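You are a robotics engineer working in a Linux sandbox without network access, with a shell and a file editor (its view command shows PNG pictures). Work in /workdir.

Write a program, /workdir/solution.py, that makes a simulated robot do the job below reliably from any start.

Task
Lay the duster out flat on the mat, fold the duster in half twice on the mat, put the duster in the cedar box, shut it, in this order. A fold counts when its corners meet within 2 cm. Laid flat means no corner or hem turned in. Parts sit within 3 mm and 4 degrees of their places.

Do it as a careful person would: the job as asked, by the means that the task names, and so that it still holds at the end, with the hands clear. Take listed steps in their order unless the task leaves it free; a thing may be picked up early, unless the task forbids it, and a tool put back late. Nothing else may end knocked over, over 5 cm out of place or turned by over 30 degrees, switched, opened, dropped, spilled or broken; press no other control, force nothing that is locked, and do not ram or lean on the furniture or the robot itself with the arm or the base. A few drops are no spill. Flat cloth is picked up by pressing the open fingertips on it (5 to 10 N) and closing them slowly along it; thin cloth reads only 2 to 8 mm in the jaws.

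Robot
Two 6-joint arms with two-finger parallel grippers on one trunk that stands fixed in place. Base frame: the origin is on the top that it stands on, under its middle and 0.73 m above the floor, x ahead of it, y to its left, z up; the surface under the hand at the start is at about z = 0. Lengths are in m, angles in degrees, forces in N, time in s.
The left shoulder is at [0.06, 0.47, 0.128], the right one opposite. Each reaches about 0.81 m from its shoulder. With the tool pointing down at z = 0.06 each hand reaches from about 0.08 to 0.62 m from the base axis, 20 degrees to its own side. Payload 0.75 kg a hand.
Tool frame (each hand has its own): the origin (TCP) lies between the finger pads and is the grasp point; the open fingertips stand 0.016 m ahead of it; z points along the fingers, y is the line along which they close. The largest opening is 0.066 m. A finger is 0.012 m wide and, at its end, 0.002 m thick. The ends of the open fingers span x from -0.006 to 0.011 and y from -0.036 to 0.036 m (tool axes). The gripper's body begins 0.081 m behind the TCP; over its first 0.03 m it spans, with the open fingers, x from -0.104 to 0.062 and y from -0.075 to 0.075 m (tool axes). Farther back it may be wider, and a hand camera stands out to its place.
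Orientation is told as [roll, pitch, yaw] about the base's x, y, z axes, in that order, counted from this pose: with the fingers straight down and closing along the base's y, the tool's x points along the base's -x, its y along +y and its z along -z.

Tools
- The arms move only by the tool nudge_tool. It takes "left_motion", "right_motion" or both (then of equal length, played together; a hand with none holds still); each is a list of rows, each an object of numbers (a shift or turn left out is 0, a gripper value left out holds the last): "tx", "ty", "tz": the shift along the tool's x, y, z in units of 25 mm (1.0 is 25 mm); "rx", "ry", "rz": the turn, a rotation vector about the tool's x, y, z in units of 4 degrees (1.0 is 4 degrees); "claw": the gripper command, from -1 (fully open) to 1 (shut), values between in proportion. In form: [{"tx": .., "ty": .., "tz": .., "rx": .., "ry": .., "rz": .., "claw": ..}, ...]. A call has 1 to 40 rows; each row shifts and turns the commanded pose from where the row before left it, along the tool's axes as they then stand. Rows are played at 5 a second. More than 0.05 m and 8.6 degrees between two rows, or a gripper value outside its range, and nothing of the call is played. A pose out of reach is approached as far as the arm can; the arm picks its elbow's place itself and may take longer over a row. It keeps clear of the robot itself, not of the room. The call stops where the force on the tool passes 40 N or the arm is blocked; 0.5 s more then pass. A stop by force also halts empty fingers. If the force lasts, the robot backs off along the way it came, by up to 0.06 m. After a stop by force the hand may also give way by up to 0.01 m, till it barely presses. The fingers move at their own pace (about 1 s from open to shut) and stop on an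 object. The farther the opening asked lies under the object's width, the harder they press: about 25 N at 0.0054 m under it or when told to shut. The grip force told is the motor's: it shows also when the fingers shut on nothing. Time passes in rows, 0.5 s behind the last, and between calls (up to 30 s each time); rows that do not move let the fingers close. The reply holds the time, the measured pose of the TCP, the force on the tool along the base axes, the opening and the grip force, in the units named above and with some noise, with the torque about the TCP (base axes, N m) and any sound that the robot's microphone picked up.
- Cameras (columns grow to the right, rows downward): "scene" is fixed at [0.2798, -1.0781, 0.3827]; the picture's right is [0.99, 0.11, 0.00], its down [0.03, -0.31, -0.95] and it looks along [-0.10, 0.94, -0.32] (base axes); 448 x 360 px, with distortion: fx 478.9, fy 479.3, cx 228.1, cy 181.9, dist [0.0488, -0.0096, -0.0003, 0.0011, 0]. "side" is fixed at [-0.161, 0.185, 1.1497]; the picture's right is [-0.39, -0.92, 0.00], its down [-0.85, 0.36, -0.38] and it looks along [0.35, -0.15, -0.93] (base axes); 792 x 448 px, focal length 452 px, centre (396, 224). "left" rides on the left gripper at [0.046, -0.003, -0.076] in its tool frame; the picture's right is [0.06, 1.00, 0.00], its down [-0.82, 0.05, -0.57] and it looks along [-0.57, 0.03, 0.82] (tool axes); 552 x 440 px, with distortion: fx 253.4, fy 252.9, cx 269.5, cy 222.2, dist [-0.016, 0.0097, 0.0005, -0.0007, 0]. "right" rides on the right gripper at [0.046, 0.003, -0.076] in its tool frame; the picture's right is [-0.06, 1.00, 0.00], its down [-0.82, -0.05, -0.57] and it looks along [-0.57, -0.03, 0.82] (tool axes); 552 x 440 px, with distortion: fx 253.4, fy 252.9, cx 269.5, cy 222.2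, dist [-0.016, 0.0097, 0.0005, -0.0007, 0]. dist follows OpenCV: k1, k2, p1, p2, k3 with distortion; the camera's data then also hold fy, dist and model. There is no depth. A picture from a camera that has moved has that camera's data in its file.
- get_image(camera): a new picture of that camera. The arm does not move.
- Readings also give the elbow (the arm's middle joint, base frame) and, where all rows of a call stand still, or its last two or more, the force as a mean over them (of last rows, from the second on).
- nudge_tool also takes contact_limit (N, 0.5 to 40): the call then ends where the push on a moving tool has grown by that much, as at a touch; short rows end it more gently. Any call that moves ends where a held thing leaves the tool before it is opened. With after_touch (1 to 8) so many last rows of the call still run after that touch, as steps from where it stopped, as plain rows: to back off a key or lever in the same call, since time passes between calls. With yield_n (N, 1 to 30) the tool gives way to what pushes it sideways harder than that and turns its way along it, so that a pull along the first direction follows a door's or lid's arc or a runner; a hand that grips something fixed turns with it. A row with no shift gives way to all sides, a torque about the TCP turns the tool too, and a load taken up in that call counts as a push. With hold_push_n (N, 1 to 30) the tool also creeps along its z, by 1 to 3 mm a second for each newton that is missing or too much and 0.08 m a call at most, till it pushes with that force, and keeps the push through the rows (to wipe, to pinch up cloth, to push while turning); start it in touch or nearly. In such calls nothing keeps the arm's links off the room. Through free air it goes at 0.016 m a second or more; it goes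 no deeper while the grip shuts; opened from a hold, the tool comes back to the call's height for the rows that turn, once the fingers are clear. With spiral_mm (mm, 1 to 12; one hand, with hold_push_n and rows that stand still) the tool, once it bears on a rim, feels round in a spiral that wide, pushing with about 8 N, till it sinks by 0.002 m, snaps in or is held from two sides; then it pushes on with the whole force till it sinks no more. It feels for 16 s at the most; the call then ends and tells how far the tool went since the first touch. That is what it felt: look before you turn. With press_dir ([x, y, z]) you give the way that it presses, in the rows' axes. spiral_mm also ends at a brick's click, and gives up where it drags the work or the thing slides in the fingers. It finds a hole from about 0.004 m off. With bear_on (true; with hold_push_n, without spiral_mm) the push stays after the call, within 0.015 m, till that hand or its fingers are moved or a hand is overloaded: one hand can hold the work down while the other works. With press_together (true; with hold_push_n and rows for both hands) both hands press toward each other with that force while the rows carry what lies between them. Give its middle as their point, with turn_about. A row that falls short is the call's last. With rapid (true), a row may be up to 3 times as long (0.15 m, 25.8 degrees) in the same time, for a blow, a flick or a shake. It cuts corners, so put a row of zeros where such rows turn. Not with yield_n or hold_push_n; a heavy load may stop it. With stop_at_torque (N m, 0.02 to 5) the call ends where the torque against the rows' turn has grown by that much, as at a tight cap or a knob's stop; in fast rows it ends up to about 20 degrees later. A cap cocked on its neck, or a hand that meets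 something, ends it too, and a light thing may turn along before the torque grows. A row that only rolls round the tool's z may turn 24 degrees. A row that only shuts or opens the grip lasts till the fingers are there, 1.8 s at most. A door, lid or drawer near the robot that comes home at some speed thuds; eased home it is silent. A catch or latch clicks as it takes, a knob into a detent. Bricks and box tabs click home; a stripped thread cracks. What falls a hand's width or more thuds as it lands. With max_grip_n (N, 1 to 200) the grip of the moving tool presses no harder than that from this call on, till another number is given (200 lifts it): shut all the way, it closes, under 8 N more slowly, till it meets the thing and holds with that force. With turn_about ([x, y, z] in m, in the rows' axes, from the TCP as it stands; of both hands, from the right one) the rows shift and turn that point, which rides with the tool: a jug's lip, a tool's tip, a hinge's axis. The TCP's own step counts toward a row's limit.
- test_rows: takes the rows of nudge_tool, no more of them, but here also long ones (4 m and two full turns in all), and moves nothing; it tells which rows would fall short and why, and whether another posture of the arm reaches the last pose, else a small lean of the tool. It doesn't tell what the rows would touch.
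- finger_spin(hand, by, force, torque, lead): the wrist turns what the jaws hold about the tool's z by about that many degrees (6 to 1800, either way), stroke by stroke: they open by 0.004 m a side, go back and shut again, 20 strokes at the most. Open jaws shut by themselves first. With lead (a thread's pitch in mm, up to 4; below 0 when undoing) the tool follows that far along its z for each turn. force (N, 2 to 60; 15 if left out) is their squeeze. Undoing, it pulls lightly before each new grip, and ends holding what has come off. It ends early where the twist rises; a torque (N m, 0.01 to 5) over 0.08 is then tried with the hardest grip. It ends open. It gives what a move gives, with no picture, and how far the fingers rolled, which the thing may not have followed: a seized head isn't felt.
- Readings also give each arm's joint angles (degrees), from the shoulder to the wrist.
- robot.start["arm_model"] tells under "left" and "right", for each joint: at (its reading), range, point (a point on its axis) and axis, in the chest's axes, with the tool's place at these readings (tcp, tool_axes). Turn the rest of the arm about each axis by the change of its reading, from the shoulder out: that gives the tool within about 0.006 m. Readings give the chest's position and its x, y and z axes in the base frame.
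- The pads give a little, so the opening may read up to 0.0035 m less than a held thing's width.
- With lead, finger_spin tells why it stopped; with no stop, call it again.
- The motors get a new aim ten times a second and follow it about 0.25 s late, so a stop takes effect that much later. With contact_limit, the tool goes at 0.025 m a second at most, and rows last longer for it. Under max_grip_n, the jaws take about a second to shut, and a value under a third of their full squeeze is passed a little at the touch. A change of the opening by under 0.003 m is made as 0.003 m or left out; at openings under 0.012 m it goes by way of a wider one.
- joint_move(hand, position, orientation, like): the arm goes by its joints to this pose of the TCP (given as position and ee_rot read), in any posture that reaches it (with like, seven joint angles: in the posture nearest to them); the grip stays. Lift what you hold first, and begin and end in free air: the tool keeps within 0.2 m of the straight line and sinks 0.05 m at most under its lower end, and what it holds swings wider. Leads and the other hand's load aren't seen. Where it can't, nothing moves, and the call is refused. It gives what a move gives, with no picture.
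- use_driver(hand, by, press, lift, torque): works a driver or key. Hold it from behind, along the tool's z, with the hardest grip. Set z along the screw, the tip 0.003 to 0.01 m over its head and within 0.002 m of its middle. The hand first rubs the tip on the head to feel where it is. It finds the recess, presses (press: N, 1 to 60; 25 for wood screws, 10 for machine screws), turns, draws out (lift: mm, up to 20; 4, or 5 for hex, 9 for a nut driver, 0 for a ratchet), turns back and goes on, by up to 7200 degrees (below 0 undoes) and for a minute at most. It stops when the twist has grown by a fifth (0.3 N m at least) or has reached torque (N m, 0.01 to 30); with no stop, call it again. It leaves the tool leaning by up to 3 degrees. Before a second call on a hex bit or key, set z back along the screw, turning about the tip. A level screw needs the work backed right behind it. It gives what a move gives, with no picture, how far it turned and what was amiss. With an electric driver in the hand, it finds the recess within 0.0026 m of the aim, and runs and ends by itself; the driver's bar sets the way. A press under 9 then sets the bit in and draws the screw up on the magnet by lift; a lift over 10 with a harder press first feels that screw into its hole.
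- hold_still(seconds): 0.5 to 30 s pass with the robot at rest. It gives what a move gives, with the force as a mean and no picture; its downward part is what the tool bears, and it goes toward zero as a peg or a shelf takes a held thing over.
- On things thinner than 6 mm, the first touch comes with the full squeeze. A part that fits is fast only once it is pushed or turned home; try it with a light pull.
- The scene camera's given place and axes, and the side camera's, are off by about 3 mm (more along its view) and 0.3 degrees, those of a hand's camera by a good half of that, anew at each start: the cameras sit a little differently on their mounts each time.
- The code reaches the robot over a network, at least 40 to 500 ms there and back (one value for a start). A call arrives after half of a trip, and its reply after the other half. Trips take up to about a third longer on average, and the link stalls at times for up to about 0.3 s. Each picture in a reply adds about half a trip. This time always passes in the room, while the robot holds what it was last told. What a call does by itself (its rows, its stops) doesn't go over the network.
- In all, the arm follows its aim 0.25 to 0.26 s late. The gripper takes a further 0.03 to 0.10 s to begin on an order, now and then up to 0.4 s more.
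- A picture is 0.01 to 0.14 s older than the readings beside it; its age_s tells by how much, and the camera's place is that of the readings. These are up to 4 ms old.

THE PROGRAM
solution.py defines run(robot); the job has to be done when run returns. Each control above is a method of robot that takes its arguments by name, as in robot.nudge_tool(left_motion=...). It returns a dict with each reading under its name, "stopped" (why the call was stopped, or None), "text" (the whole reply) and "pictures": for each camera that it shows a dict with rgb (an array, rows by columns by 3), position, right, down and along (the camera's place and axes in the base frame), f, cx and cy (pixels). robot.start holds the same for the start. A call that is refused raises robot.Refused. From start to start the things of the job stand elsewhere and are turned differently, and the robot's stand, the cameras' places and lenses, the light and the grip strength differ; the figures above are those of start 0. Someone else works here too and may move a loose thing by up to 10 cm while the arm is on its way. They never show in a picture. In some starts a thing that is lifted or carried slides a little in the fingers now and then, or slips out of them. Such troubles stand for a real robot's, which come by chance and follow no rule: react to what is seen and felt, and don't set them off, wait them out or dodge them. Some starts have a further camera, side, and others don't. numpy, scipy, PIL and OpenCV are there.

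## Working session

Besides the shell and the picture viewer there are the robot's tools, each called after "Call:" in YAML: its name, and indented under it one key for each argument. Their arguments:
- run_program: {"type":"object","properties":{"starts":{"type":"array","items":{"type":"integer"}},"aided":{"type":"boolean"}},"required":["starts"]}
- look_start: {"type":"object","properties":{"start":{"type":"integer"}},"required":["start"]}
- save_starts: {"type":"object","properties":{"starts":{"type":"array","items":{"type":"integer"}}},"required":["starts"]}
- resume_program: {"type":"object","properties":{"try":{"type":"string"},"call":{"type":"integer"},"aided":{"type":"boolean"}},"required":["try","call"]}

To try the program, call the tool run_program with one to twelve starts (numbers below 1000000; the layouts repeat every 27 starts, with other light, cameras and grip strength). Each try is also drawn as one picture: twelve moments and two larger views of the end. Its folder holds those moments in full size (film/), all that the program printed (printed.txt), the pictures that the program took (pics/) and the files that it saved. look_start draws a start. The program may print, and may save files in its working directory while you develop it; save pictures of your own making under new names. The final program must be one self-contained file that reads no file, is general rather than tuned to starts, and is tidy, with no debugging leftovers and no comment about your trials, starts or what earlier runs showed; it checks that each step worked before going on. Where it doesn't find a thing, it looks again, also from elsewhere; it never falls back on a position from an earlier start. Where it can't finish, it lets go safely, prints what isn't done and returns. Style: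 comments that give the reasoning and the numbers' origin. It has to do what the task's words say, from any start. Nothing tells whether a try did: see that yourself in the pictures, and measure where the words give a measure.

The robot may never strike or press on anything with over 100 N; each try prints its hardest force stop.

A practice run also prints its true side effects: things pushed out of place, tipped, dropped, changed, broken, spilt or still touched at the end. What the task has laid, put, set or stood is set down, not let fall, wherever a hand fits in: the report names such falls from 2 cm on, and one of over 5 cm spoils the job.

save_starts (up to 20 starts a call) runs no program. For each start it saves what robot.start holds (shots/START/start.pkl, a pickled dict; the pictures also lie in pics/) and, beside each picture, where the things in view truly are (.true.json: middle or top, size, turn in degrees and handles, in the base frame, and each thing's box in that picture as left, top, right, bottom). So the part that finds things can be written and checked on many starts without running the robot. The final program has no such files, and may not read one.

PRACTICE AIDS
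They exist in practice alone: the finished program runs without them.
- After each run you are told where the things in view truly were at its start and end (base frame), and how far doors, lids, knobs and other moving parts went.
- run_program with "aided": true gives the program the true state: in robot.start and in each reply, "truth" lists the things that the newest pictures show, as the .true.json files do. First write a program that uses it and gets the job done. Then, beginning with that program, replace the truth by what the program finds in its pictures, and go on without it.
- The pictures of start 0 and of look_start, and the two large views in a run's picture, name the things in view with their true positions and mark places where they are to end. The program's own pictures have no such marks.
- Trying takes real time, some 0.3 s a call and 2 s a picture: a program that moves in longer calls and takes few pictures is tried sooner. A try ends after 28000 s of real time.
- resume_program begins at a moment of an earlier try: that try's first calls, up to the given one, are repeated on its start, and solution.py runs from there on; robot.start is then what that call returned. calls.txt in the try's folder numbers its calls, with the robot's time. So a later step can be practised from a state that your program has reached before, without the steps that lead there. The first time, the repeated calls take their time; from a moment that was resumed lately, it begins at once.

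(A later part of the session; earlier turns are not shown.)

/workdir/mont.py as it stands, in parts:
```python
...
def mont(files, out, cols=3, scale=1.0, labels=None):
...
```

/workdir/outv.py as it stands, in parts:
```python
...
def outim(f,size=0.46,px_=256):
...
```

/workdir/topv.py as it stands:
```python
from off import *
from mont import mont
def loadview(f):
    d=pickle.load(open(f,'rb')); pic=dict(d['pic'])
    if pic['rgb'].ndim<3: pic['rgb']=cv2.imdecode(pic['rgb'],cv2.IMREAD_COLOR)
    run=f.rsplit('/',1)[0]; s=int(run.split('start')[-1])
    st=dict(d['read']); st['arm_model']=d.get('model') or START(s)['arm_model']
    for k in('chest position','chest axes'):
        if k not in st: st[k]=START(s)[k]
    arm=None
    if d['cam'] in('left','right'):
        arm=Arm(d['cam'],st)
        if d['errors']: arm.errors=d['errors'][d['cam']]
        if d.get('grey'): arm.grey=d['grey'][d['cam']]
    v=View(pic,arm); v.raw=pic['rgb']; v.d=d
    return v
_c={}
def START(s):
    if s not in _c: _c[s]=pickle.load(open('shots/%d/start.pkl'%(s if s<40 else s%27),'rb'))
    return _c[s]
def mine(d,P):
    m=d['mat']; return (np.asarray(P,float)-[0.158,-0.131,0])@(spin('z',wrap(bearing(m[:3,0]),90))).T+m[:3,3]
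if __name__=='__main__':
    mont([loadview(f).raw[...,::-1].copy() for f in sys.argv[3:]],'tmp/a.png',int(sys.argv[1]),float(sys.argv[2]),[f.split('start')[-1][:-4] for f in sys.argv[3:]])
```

View /workdir/tmp/a.png

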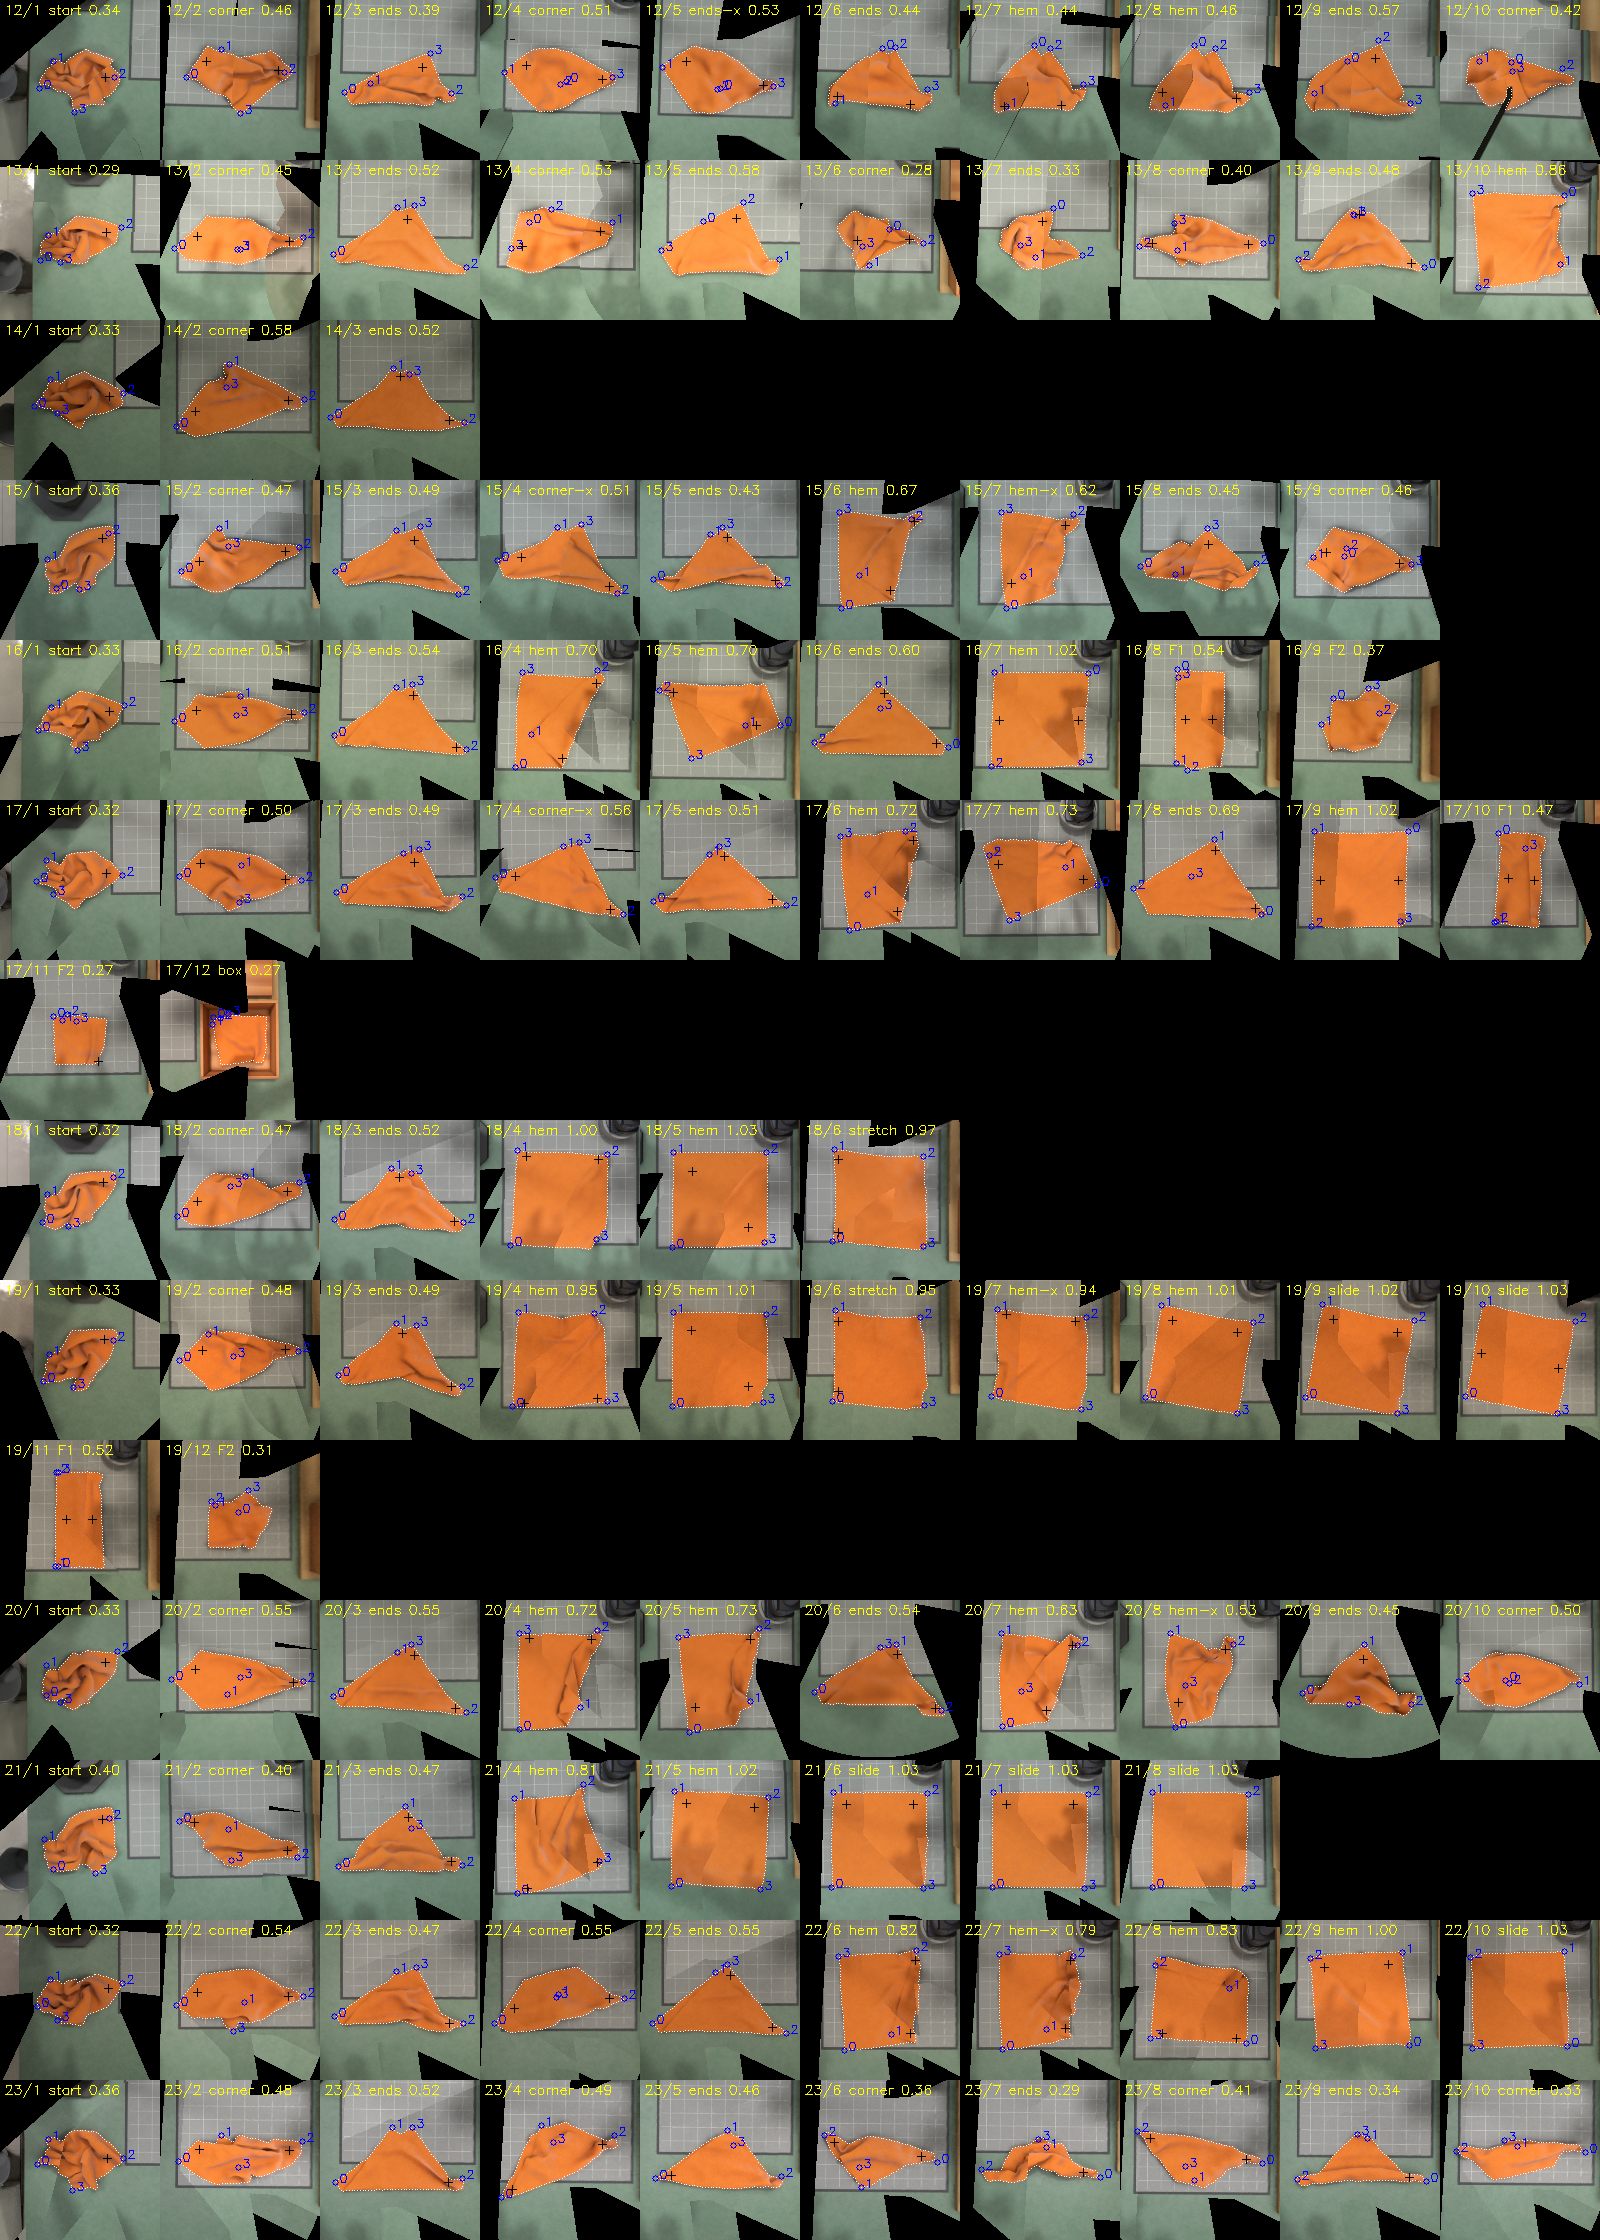

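```bash
cd /workdir && for s in 16 17 19 21; do echo == $s; awk '/^STEP F1/{f=1} f' runs/049_start$s/log.txt | grep -E "^[A-Z]|test" | cut -c1-235 | head -26; done
```

```text
== 16
STEP F1 t306 #175
PLAN Lay tried 1 tests 1 cpu 0.9 [221, -55]
PINCHED [([17, 0, 7], -0.0), ([10, -10, 10], 0.0)] spots [[217, -32], [219, -259]] corners [[79, -273], [81, -1], [352, -284], [340, -23]] moved [[20, -3], [20, 1], [-31, -11], [-14, -4]]
HELD [[106, -230, 143], [331, -241, 149]] [[78, -252, 28], [351, -247, 29], [370, -238, 49], [102, -224, 30]]
HELD [[106, -50, 2], [331, -67, 4]] [[71, -167, 2], [343, -187, 7], [365, -155, 1], [94, -165, 1]]
ACT F1 True [30, 30] t338 #191
QUAD 8 F1 t350 #200 open 0.54 mid [221, -113] sides [287, 140, 271, 140] diag [308, 317] blunt [5, 21, 6, 2] stray 17 true sides [271, 38, 269, 23] diag [293, 248] open 0.51 top 0.028
STEP F2 t350 #200
PLAN Lay tried 1 tests 1 cpu 0.1 [311, -120]
PINCHED [([17, -38, 84], 0.2), ([19, 35, 83], -0.1)] spots [[219, -77], [221, -153]] corners [[76, -177], [99, -175], [347, -182], [368, -150]] moved [[15, 4], [6, 6], [-25, -6], [1, 5]]
HELD [[135, -81, 150], [135, -157, 154]] [[120, -172, 12], [128, -191, 49], [212, -52, 1], [94, -107, 1]]
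HELD [[308, -82, 14], [306, -157, 12]] [[176, -171, 1], [249, -205, 1], [220, -39, 1], [148, -69, 1]]
ACT F2 True [20, 21] t377 #217
QUAD 9 F2 t386 #223 open 0.37 mid [239, -102] sides [216, 154, 186, 183] diag [274, 248] blunt [82, 20, 44, 1] stray 52 true sides [83, 170, 81, 107] diag [141, 172] open 0.34 top 0.038
PRINT Gave up: the fold's corners do not meet.  Not done: fold it again; put it in the box; shut the box.
END t388 #224
== 17
STEP F1 t330 #202
PLAN Lay tried 1 tests 1 cpu 0.6 [220, -48]
PINCHED [([50, 14, 24], -0.0), ([26, -12, 12], -0.2)] spots [[220, -31], [221, -257]] corners [[80, -274], [79, -4], [354, -283], [340, -26]] moved [[22, -6], [11, -3], [-19, 3], [-30, 4]]
HELD [[109, -227, 156], [331, -230, 153]] [[77, -225, 43], [350, -244, 32], [348, -238, 32], [103, -194, 70]]
HELD [[108, -48, 4], [330, -50, 10]] [[75, -150, 4], [344, -172, 5], [340, -165, 3], [128, -85, 1]]
ACT F1 True [21, 19] t353 #217
 #220 test left hand would fall short: row 2, 3 (row 2: the arm would meet the other arm; short by 0.103 m and 12.0 degrees; another posture of the arm reaches the last pose)
QUAD 10 F1 t365 #224 open 0.47 mid [216, -101] sides [262, 130, 272, 119] diag [297, 292] blunt [3, 3, 6, 6] stray 8 true sides [259, 9, 227, 90] diag [256, 232] open 0.46 top 0.021
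STEP F2 t365 #224
PLAN Lay tried 1 tests 1 cpu 0.2 [310, -113]
PINCHED [([-26, -50, 94], 0.4), ([3, 18, 79], -0.3)] spots [[219, -58], [212, -133]] corners [[81, -161], [127, -84], [337, -168], [340, -176]] moved [[9, 6], [2, 2], [0, 13], [-20, 1]]
HELD [[135, -74, 147], [136, -151, 152]] [[125, -186, 29], [149, -173, 28], [146, -156, 9], [141, -129, 26]]
HELD [[304, -78, 20], [307, -152, 14]] [[187, -184, 4], [197, -159, 1], [182, -143, 1], [201, -117, 7]]
ACT F2 True [32, 21] t397 #241
QUAD 11 F2 t405 #247 open 0.27 mid [256, -111] sides [142, 129, 133, 159] diag [196, 201] blunt [6, 2, 10, 6] stray 8 true sides [27, 22, 32, 68] diag [41, 42] open 0.26 top 0.04
STEP stow t405 #247
FOUND box [287.5 207.2] [0.485] (array([287.4, 207.1,  35. ]), -90.0, 0) t409 #251
PLAN Stow tried 1 tests 1 cpu 0.1 0
ACT beak True 0.0021 [-15, -14, 10] t420 #257
FOUND box [287.7 207.6] [0.5561] (array([287.4, 207.1,  35. ]), -90.0, 0) t435 #263
QUAD 12 box t435 #263 open 0.27 mid [287, 211] sides [140, 130, 128, 160] diag [199, 196] blunt [12, 2, 5, 5] stray 8 true sides [21, 30, 26, 44] diag [19, 56] open 0.27 top 0.049
STEP shut t435 #263
FOUND lid [ 62.7 206.3] [0.3866 0.0234] (array([ 62.4, 205.4,  27. ]), -90.0, 0) t439 #266
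PLAN Shut tried 1 tests 1 cpu 0.0 0
ACT knob True 0.0271 t451 #274
FOUND lid [287.8 206.5] [0.5195 0.0641] (array([287.4, 206.1,  69. ]), -90.0, 0) t473 #288
== 19
STEP F1 t350 #211
PLAN Lay tried 1 tests 1 cpu 0.8 [212, -50]
PINCHED [([13, -15, 21], 0.3), ([-1, 10, 8], -0.2)] spots [[212, -45], [168, -268]] corners [[26, -265], [75, 2], [293, -314], [342, -48]] moved [[21, -5], [22, 0], [-18, 1], [-13, 3]]
HELD [[91, -230, 149], [321, -234, 147]] [[340, -229, 29], [341, -230, 26], [72, -215, 29], [70, -209, 35]]
HELD [[90, -50, 3], [318, -54, 4]] [[337, -168, 1], [339, -177, 2], [63, -169, 3], [63, -162, 1]]
ACT F1 True [20, 24] t383 #227
QUAD 11 F1 t394 #236 open 0.52 mid [200, -113] sides [272, 142, 278, 126] diag [310, 302] blunt [2, 3, 2, 3] stray 7 true sides [9, 273, 7, 272] diag [271, 274] open 0.49 top 0.017
STEP F2 t394 #236
PLAN Lay tried 1 tests 1 cpu 0.1 [302, -115]
PINCHED [([137, -22, 102], 0.4), ([20, 17, 88], -0.4)] spots [[199, -74], [198, -150]] corners [[62, -171], [63, -178], [334, -171], [336, -180]] moved [[6, 31], [17, 20], [-6, -1], [-18, -4]]
HELD [[127, -78, 147], [128, -152, 152]] [[175, -97, 1], [140, -170, 25], [132, -168, 24], [89, -66, 1]]
HELD [[296, -80, 15], [299, -153, 13]] [[209, -90, 1], [188, -157, 1], [178, -170, 1], [147, -63, 1]]
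ACT F2 True [32, 20] t422 #254
QUAD 12 F2 t429 #260 open 0.31 mid [235, -92] sides [154, 147, 160, 194] diag [206, 253] blunt [21, 5, 8, 41] stray 31 true sides [71, 17, 112, 70] diag [87, 105] open 0.29 top 0.04
PRINT Gave up: the fold's corners do not meet.  Not done: fold it again; put it in the box; shut the box.
END t431 #261
== 21
STEP F1 t275 #173
 #174 test left hand would fall short: row 18, 19 (row 18: the arm would meet the robot's body; short by 0.005 m and 0.0 degrees; no clear posture reaches the last pose from here)
 #175 test left hand would fall short: row 18, 19 (row 18: the arm would meet the robot's body; short by 0.013 m and 0.0 degrees; no clear posture reaches the last pose from here)
 #176 test left hand would fall short: row 14, 15, 17, 18, 19 (row 14: the arm is stretched; short by 0.017 m and 7.0 degrees; no clear posture reaches the last pose from here; it does with the tool turned by [-12.0, -8.0, 1.0] degrees
 #177 test left hand would fall short: row 11, 12, 13, 14, 16, 17, 18, 19 (row 11: the arm is stretched; short by 0.043 m and 20.0 degrees; another posture of the arm reaches the last pose)
 #178 test left hand would fall short: row 18, 19 (row 18: the arm would meet the robot's body; short by 0.004 m and 0.0 degrees; no clear posture reaches the last pose from here)
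 #179 test left hand would fall short: row 18, 19 (row 18: the arm would meet the robot's body; short by 0.01 m and 0.0 degrees; no clear posture reaches the last pose from here)
 #180 test left hand would fall short: row 12, 16, 17, 18, 19 (row 12: the arm is stretched; short by 0.027 m and 11.0 degrees; no clear posture reaches the last pose from here; it does with the tool turned by [-12.0, -8.0, 1.0] degree
 #181 test left hand would fall short: row 10, 11, 12, 13, 14, 15, 16, 17, 18, 19 (row 10: the arm is stretched; short by 0.006 m and 2.0 degrees; another posture of the arm reaches the last pose)
 #182 test left hand would fall short: row 18, 19 (row 18: the arm would meet the robot's body; short by 0.014 m and 0.0 degrees; no clear posture reaches the last pose from here)
 #183 test left hand would fall short: row 18, 19 (row 18: the arm would meet the robot's body; short by 0.019 m and 0.0 degrees; no clear posture reaches the last pose from here)
 #184 test left hand would fall short: row 12, 15, 16, 17, 18 (row 12: the arm is stretched; short by 0.027 m and 11.0 degrees; another posture of the arm reaches the last pose) | right hand would fall short: row 15, 16, 17 (row 15: th
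 #185 test left hand would fall short: row 10, 11, 12, 13, 14, 15, 16, 17, 18, 19 (row 10: the arm is stretched; short by 0.006 m and 2.0 degrees; no clear posture reaches the last pose from here; it does with the tool turned by [-12.0
 #186 test left hand would fall short: row 18, 19 (row 18: the arm would meet the robot's body; short by 0.013 m and 0.0 degrees; no clear posture reaches the last pose from here)
 #187 test left hand would fall short: row 18, 19 (row 18: the arm would meet the robot's body; short by 0.018 m and 0.0 degrees; no clear posture reaches the last pose from here)
 #188 test left hand would fall short: row 10, 11, 15, 16, 17, 18 (row 10: the arm is stretched; short by 0.008 m and 3.0 degrees; another posture of the arm reaches the last pose) | right hand would fall short: row 15, 16, 17 (row 15:
 #189 test left hand would fall short: row 14, 16, 17, 18, 19 (row 14: the arm is stretched; short by 0.008 m and 3.0 degrees; no clear posture reaches the last pose from here; it does with the tool turned by [-12.0, -8.0, 3.0] degrees
 #190 test left hand would fall short: row 18, 19 (row 18: the arm would meet the robot's body; short by 0.015 m and 0.0 degrees; no clear posture reaches the last pose from here; it does with the tool turned by [-9.0, 12.0, 1.0] degre
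 #191 test left hand would fall short: row 18, 19 (row 18: the arm would meet the robot's body; short by 0.02 m and 0.0 degrees; no clear posture reaches the last pose from here)
 #192 test left hand would fall short: row 10, 11, 14, 17 (row 10: the arm is stretched; short by 0.008 m and 3.0 degrees; another posture of the arm reaches the last pose) | right hand would fall short: row 15, 16, 17 (row 15: the arm
 #193 test left hand would fall short: row 16, 17, 18 (row 16: the arm is stretched; short by 0.02 m and 6.0 degrees; another posture of the arm reaches the last pose)
 #194 test left hand would fall short: row 18, 19 (row 18: the arm would meet the robot's body; short by 0.015 m and 0.0 degrees; no clear posture reaches the last pose from here; it does with the tool turned by [-9.0, 12.0, 1.0] degre
 #195 test left hand would fall short: row 18, 19 (row 18: the arm would meet the robot's body; short by 0.02 m and 0.0 degrees; no clear posture reaches the last pose from here)
 #196 test left hand would fall short: row 11, 13, 14, 15, 16, 17 (row 11: the arm is stretched; short by 0.009 m and 3.0 degrees; another posture of the arm reaches the last pose) | right hand would fall short: row 15, 17 (row 15: the
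 #197 test left hand would fall short: row 10, 12, 13, 15, 16, 17, 18 (row 10: the arm is stretched; short by 0.003 m and 1.0 degrees; another posture of the arm reaches the last pose)
 #198 test left hand would fall short: row 19 (row 19: the arm would meet the robot's body; short by 0.021 m and 0.0 degrees; no clear posture reaches the last pose from here)
```

```bash
cd /workdir && for s in 12 13 15 17 22 23; do echo == $s; grep -E "^QUAD|^HEMS|^PLAN" runs/049_start$s/log.txt | cut -c1-100 | awk '/^QUAD/{p=($3=="ends")} p' | sed 's/mid .*//' | tr '\n' ' ' | sed 's/QUAD/\nQUAD/g; s/cpu/c/g'; echo; done; grep -h "STOP" runs/049_start*/log.txt | grep -v "held thing" | cut -c1-200; grep -h " test " runs/049_start*/log.txt | cut -d' ' -f4- | sed 's/[0-9.]\+/N/g' | cut -c1-170 | sort | uniq -c | sort -rn | head
```

```text
== 12

QUAD 3 ends t130 #76 open 0.39  HEMS [(1.6, 266, -65), (3.8, 231, 89), (4.6, 251, 81)] PLAN NoneType tried 0 tests 0 c 0.5 0 PLAN NoneType tried 0 tests 0 c 0.5 0 PLAN Lay tried 1 tests 1 c 0.1 [254, -19] 
QUAD 6 ends t232 #126 open 0.44  HEMS [(3.0, 258, 86), (5.0, 219, -61), (5.7, 224, -43), (5.9, 189, -54)] PLAN Lay tried 1 tests 1 c 0.6 [414, -150] 
QUAD 9 ends t367 #198 open 0.57  HEMS [(3.3, 269, -54), (4.8, 212, -151), (6.2, 183, -154), (6.8, 190, -46)] PLAN NoneType tried 0 tests 0 c 0.5 0 PLAN Lay tried 1 tests 1 c 0.1 [254, -14] 
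== 13

QUAD 3 ends t115 #79 open 0.52  HEMS [(2.2, 269, -58), (3.7, 227, -53), (4.0, 239, -139), (4.2, 269, -131)] PLAN NoneType tried 0 tests 0 c 0.5 0 PLAN NoneType tried 0 tests 0 c 0.4 0 PLAN Lay tried 1 tests 1 c 0.1 [261, -15] 
QUAD 5 ends t193 #117 open 0.58  HEMS [(1.3, 266, -59), (4.1, 219, -152), (4.6, 194, -146)] PLAN NoneType tried 0 tests 0 c 0.8 0 PLAN Lay tried 1 tests 1 c 0.1 [261, -7] 
QUAD 7 ends t258 #153 open 0.33  HEMS [(6.4, 163, 103)] PLAN Lay tried 1 tests 1 c 0.1 [261, -9] 
QUAD 9 ends t334 #194 open 0.48  HEMS [(3.8, 265, -131), (4.9, 209, -139), (5.3, 213, -45)] PLAN Lay tried 1 tests 1 c 1.7 [97, -150] 
== 15

QUAD 3 ends t118 #72 open 0.49  HEMS [(2.0, 271, -61), (4.1, 224, -146), (4.2, 206, -55)] PLAN NoneType tried 0 tests 0 c 0.4 0 PLAN Lay tried 1 tests 1 c 0.1 [249, -12] 
QUAD 5 ends t184 #108 open 0.43  HEMS [(2.6, 240, -132), (3.7, 245, -52), (6.3, 203, -49), (6.7, 163, -130)] PLAN Lay tried 1 tests 1 c 1.3 [85, -144] 
QUAD 8 ends t288 #164 open 0.45  HEMS [(2.9, 278, 83), (3.5, 219, -61), (4.1, 249, 73), (4.6, 227, 79)] PLAN NoneType tried 0 tests 0 c 0.8 0 PLAN NoneType tried 0 tests 0 c 0.9 0 PLAN Lay tried 1 tests 1 c 0.1 [249, -5] 
== 17

QUAD 3 ends t111 #77 open 0.49  HEMS [(1.6, 269, -62), (6.5, 189, -139)] PLAN NoneType tried 0 tests 0 c 0.8 0 PLAN Lay tried 1 tests 1 c 0.1 [260, -8] 
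QUAD 5 ends t171 #113 open 0.51  HEMS [(2.3, 252, -131), (2.6, 249, -50)] PLAN Lay tried 1 tests 1 c 1.2 [96, -140] 
QUAD 8 ends t287 #178 open 0.69  HEMS [(0.8, 268, -58), (1.3, 258, -144)] PLAN NoneType tried 0 tests 0 c 0.7 0 PLAN Lay tried 1 tests 1 c 1.0 [96, -141] 
== 22

QUAD 3 ends t114 #72 open 0.47  HEMS [(2.2, 270, -59), (4.1, 216, -53), (5.5, 219, -47), (5.7, 210, -139)] PLAN NoneType tried 0 tests 0 c 0.4 0 PLAN Lay tried 1 tests 1 c 0.1 [260, -11] 
QUAD 5 ends t192 #116 open 0.55  HEMS [(0.9, 270, -51), (2.3, 257, -138), (2.8, 272, -45)] PLAN NoneType tried 0 tests 0 c 0.7 0 PLAN Lay tried 1 tests 1 c 1.3 [96, -143] 
== 23

QUAD 3 ends t133 #78 open 0.52  HEMS [(3.2, 270, -54), (3.6, 224, -45), (4.3, 224, -139), (4.5, 230, -38)] PLAN NoneType tried 0 tests 0 c 0.8 0 PLAN NoneType tried 0 tests 0 c 0.8 0 PLAN Lay tried 1 tests 1 c 0.2 [259, -12] 
QUAD 5 ends t225 #118 open 0.46  HEMS [(3.2, 244, -56), (4.3, 268, -63), (4.6, 212, -131), (6.8, 173, -135)] PLAN NoneType tried 0 tests 0 c 0.7 0 PLAN Lay tried 2 tests 1 c 0.2 [259, -5] 
QUAD 7 ends t311 #156 open 0.29  HEMS [(6.2, 198, -124), (6.3, 196, -60)] PLAN Lay tried 1 tests 1 c 0.1 [259, -7] 
QUAD 9 ends t388 #198 open 0.34  HEMS [(4.3, 234, -125), (5.0, 246, -62), (5.3, 218, -54), (6.7, 193, -129)] PLAN Lay tried 1 tests 1 c 0.1 [259, -7] 
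 #140 t237.2 l 5 [0.2651, -0.0062, 0.0374] [1.9, -2.8, -100.8] F [-1.87, -1.55, 33.08] w 0.0497 0.0  STOP stopped in row 4 (left hand): the force on the tool passed its limit at 40 N (the readings are
 #140 t237.2 r 5 [0.2624, -0.1547, 0.0226] [3.8, -0.4, 77.6] F [2.19, -6.36, -2.3] w 0.05 0.1  STOP stopped in row 4 (left hand): the force on the tool passed its limit at 40 N (the readings are from 
 #102 t183.3 l 11 [0.0891, -0.0884, 0.0173] [1.5, 0.1, -160.6] F [0.2, -10.9, 3.3] w 0.0033 11.4  STOP stopped in row 8 (left hand): the force on the tool passed its limit at 40 N (the readings are fr
 #102 t183.3 r 11 [0.0841, -0.2223, 0.0162] [1.2, -1.8, -0.5] F [0.5, -4.7, 3.1] w 0.0026 9.5  STOP stopped in row 8 (left hand): the force on the tool passed its limit at 40 N (the readings are from 
 #103 t184.5 l 3 [0.0912, -0.0883, 0.0173] [1.1, 0.2, -160.8] F [-1.58, 41.28, 2.77] w 0.003 33.0  STOP stopped in row 3 (left hand): the force on the tool passed its limit at 45 N (the readings are f
 #103 t184.5 r 3 [0.0844, -0.2228, 0.0162] [1.1, -1.8, -1.6] F [-0.36, -32.81, 14.6] w 0.0023 33.1  STOP stopped in row 3 (left hand): the force on the tool passed its limit at 45 N (the readings are 
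 #104 t185.8 l 3 [0.0912, -0.0882, 0.0173] [1.0, 0.2, -160.8] F [-2.05, 41.71, 1.7] w 0.003 32.4  STOP stopped in row 3 (left hand): the force on the tool passed its limit at 44 N (the readings are fr
 #104 t185.8 r 3 [0.0844, -0.2232, 0.0162] [0.9, -1.8, -1.6] F [-1.13, -29.65, 13.4] w 0.0023 32.7  STOP stopped in row 3 (left hand): the force on the tool passed its limit at 44 N (the readings are 
 #105 t187.0 l 3 [0.0915, -0.0881, 0.0171] [1.0, 0.2, -160.7] F [-1.44, 34.81, 2.87] w 0.003 33.1  STOP stopped in row 3 (right hand): the force on the tool passed its limit at 47 N (the readings are 
 #105 t187.0 r 3 [0.0846, -0.2233, 0.0162] [0.8, -1.7, -1.9] F [-1.32, -32.99, 20.83] w 0.0023 33.3  STOP stopped in row 3 (right hand): the force on the tool passed its limit at 47 N (the readings ar
 #106 t188.2 l 3 [0.0919, -0.0878, 0.0173] [0.8, 0.2, -160.7] F [-0.98, 45.23, 2.34] w 0.003 33.3  STOP stopped in row 3 (left hand): the force on the tool passed its limit at 40 N (the readings are f
 #106 t188.2 r 3 [0.0847, -0.2235, 0.0162] [0.7, -1.7, -2.1] F [-1.68, -24.38, 9.9] w 0.0023 33.4  STOP stopped in row 3 (left hand): the force on the tool passed its limit at 40 N (the readings are f
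 #127 t218.2 l 2 [0.2163, -0.0032, 0.0351] [-4.5, 2.5, -91.4] F [1.0, -1.9, -0.9] w 0.0 14.8  STOP stopped in row 2 (right hand): the force on the tool passed its limit at 43 N (the readings are from 
 #127 t218.2 r 2 [0.2046, -0.2433, 0.0405] [-1.6, 4.8, 88.8] F [1.5, 2.5, 0.6] w 0.0 0.2  STOP stopped in row 2 (right hand): the force on the tool passed its limit at 43 N (the readings are from afte
 #209 t365.5 l 2 [0.2244, -0.0375, 0.0448] [-2.2, 1.1, -89.8] F [-0.4, 0.1, 0.2] w 0.0 0.0  STOP stopped in row 2 (left hand): the force on the tool passed its limit at 45 N (the readings are from aft
 #209 t365.5 r 2 [0.2077, -0.2776, 0.0404] [4.5, 3.8, 81.3] F [3.1, 1.7, -3.8] w 0.0 24.3  STOP stopped in row 2 (left hand): the force on the tool passed its limit at 45 N (the readings are from afte
     10 left hand would fall short: row N, N (row N: the arm would meet the robot's body; short by N m and N degrees; no clear posture reaches the last pose from here)
      6 left hand would fall short: row N (row N: the arm would meet the robot's body; short by N m and N degrees; no clear posture reaches the last pose from here; it does with 
      4 left hand would fall short: row N (row N: the arm would meet the robot's body; short by N m and N degrees; no clear posture reaches the last pose from here)
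      3 left hand would fall short: row N, N, N, N, N (row N: the arm is stretched; short by N m and N degrees; no clear posture reaches the last pose from here; it does with the
      3 left hand would fall short: row N (row N: the arm would meet the other arm; short by N m and N degrees; another posture of the arm reaches the last pose)
      2 left hand would fall short: row N, N, N, N, N, N (row N: the arm is stretched; short by N m and N degrees; another posture of the arm reaches the last pose) | right hand 
      2 left hand would fall short: row N, N (row N: the arm would meet the robot's body; short by N m and N degrees; no clear posture reaches the last pose from here; it does wi
      1 left hand would fall short: row N, N, N, N, N, N, N, N, N, N (row N: the arm is stretched; short by N m and N degrees; no clear posture reaches the last pose from here; i
      1 left hand would fall short: row N, N, N, N, N, N, N, N, N, N (row N: the arm is stretched; short by N m and N degrees; another posture of the arm reaches the last pose)
      1 left hand would fall short: row N, N, N, N, N, N, N, N (row N: the arm is stretched; short by N m and N degrees; no clear posture reaches the last pose from here; it does
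```

```bash
cd /workdir && for s in 16 17; do grep -E "^QUAD|pinched|held$" runs/049_start$s/log.txt | tail -14 | cut -c1-200 | head -7; done; python3 - <<'P'
from outv import *
ims=[outim('runs/049_start16/out007.pkl',0.36,520)[0],outim('runs/049_start17/out009.pkl',0.36,520)[0],outim('runs/049_start19/out010.pkl',0.36,520)[0]]
for s in (16,17):
    fs=[f for f in sorted(glob.glob('runs/049_start%d/look*.pkl'%s)) if pickle.load(open(f,'rb'))['tag'] in('pinched','held')]
    ims+=[cv2.resize(loadview(f).raw[...,::-1],(521,415)) for f in (fs[0],fs[1])]+[cv2.resize(loadview(fs[3]).raw[60:280,90:370,::-1],(521,415))]
mont(ims,'tmp/a.png',3,1,['']*9)
P
```

```text
QUAD 6 ends t258 #149 open 0.60 mid [379, -179] sides [49, 368, 302, 271] diag [416, 249] blunt [12, 1, 37, 4] stray 13 true sides [272, 252, 215, 226] diag [387, 71] open 0.6 top 0.025
QUAD 7 hem t306 #175 open 1.02 mid [216, -145] sides [276, 267, 269, 274] diag [373, 395] blunt [3, 5, 6, 3] stray 5 true sides [272, 273, 261, 260] diag [392, 361] open 0.97 top 0.011
 #184 look 27 left pinched
 #185 look 28 right pinched
 #186 look 29 scene pinched
 #188 look 30 scene held
 #191 look 31 scene held
QUAD 9 hem t330 #202 open 1.02 mid [219, -144] sides [274, 270, 271, 270] diag [377, 390] blunt [2, 6, 6, 1] stray 4 true sides [270, 274, 257, 262] diag [392, 359] open 0.98 top 0.017
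 #210 look 31 left pinched
 #211 look 32 right pinched
 #212 look 33 scene pinched
 #214 look 34 scene held
 #217 look 35 scene held
QUAD 10 F1 t365 #224 open 0.47 mid [216, -101] sides [262, 130, 272, 119] diag [297, 292] blunt [3, 3, 6, 6] stray 8 true sides [259, 9, 227, 90] diag [256, 232] open 0.46 top 0.021
```

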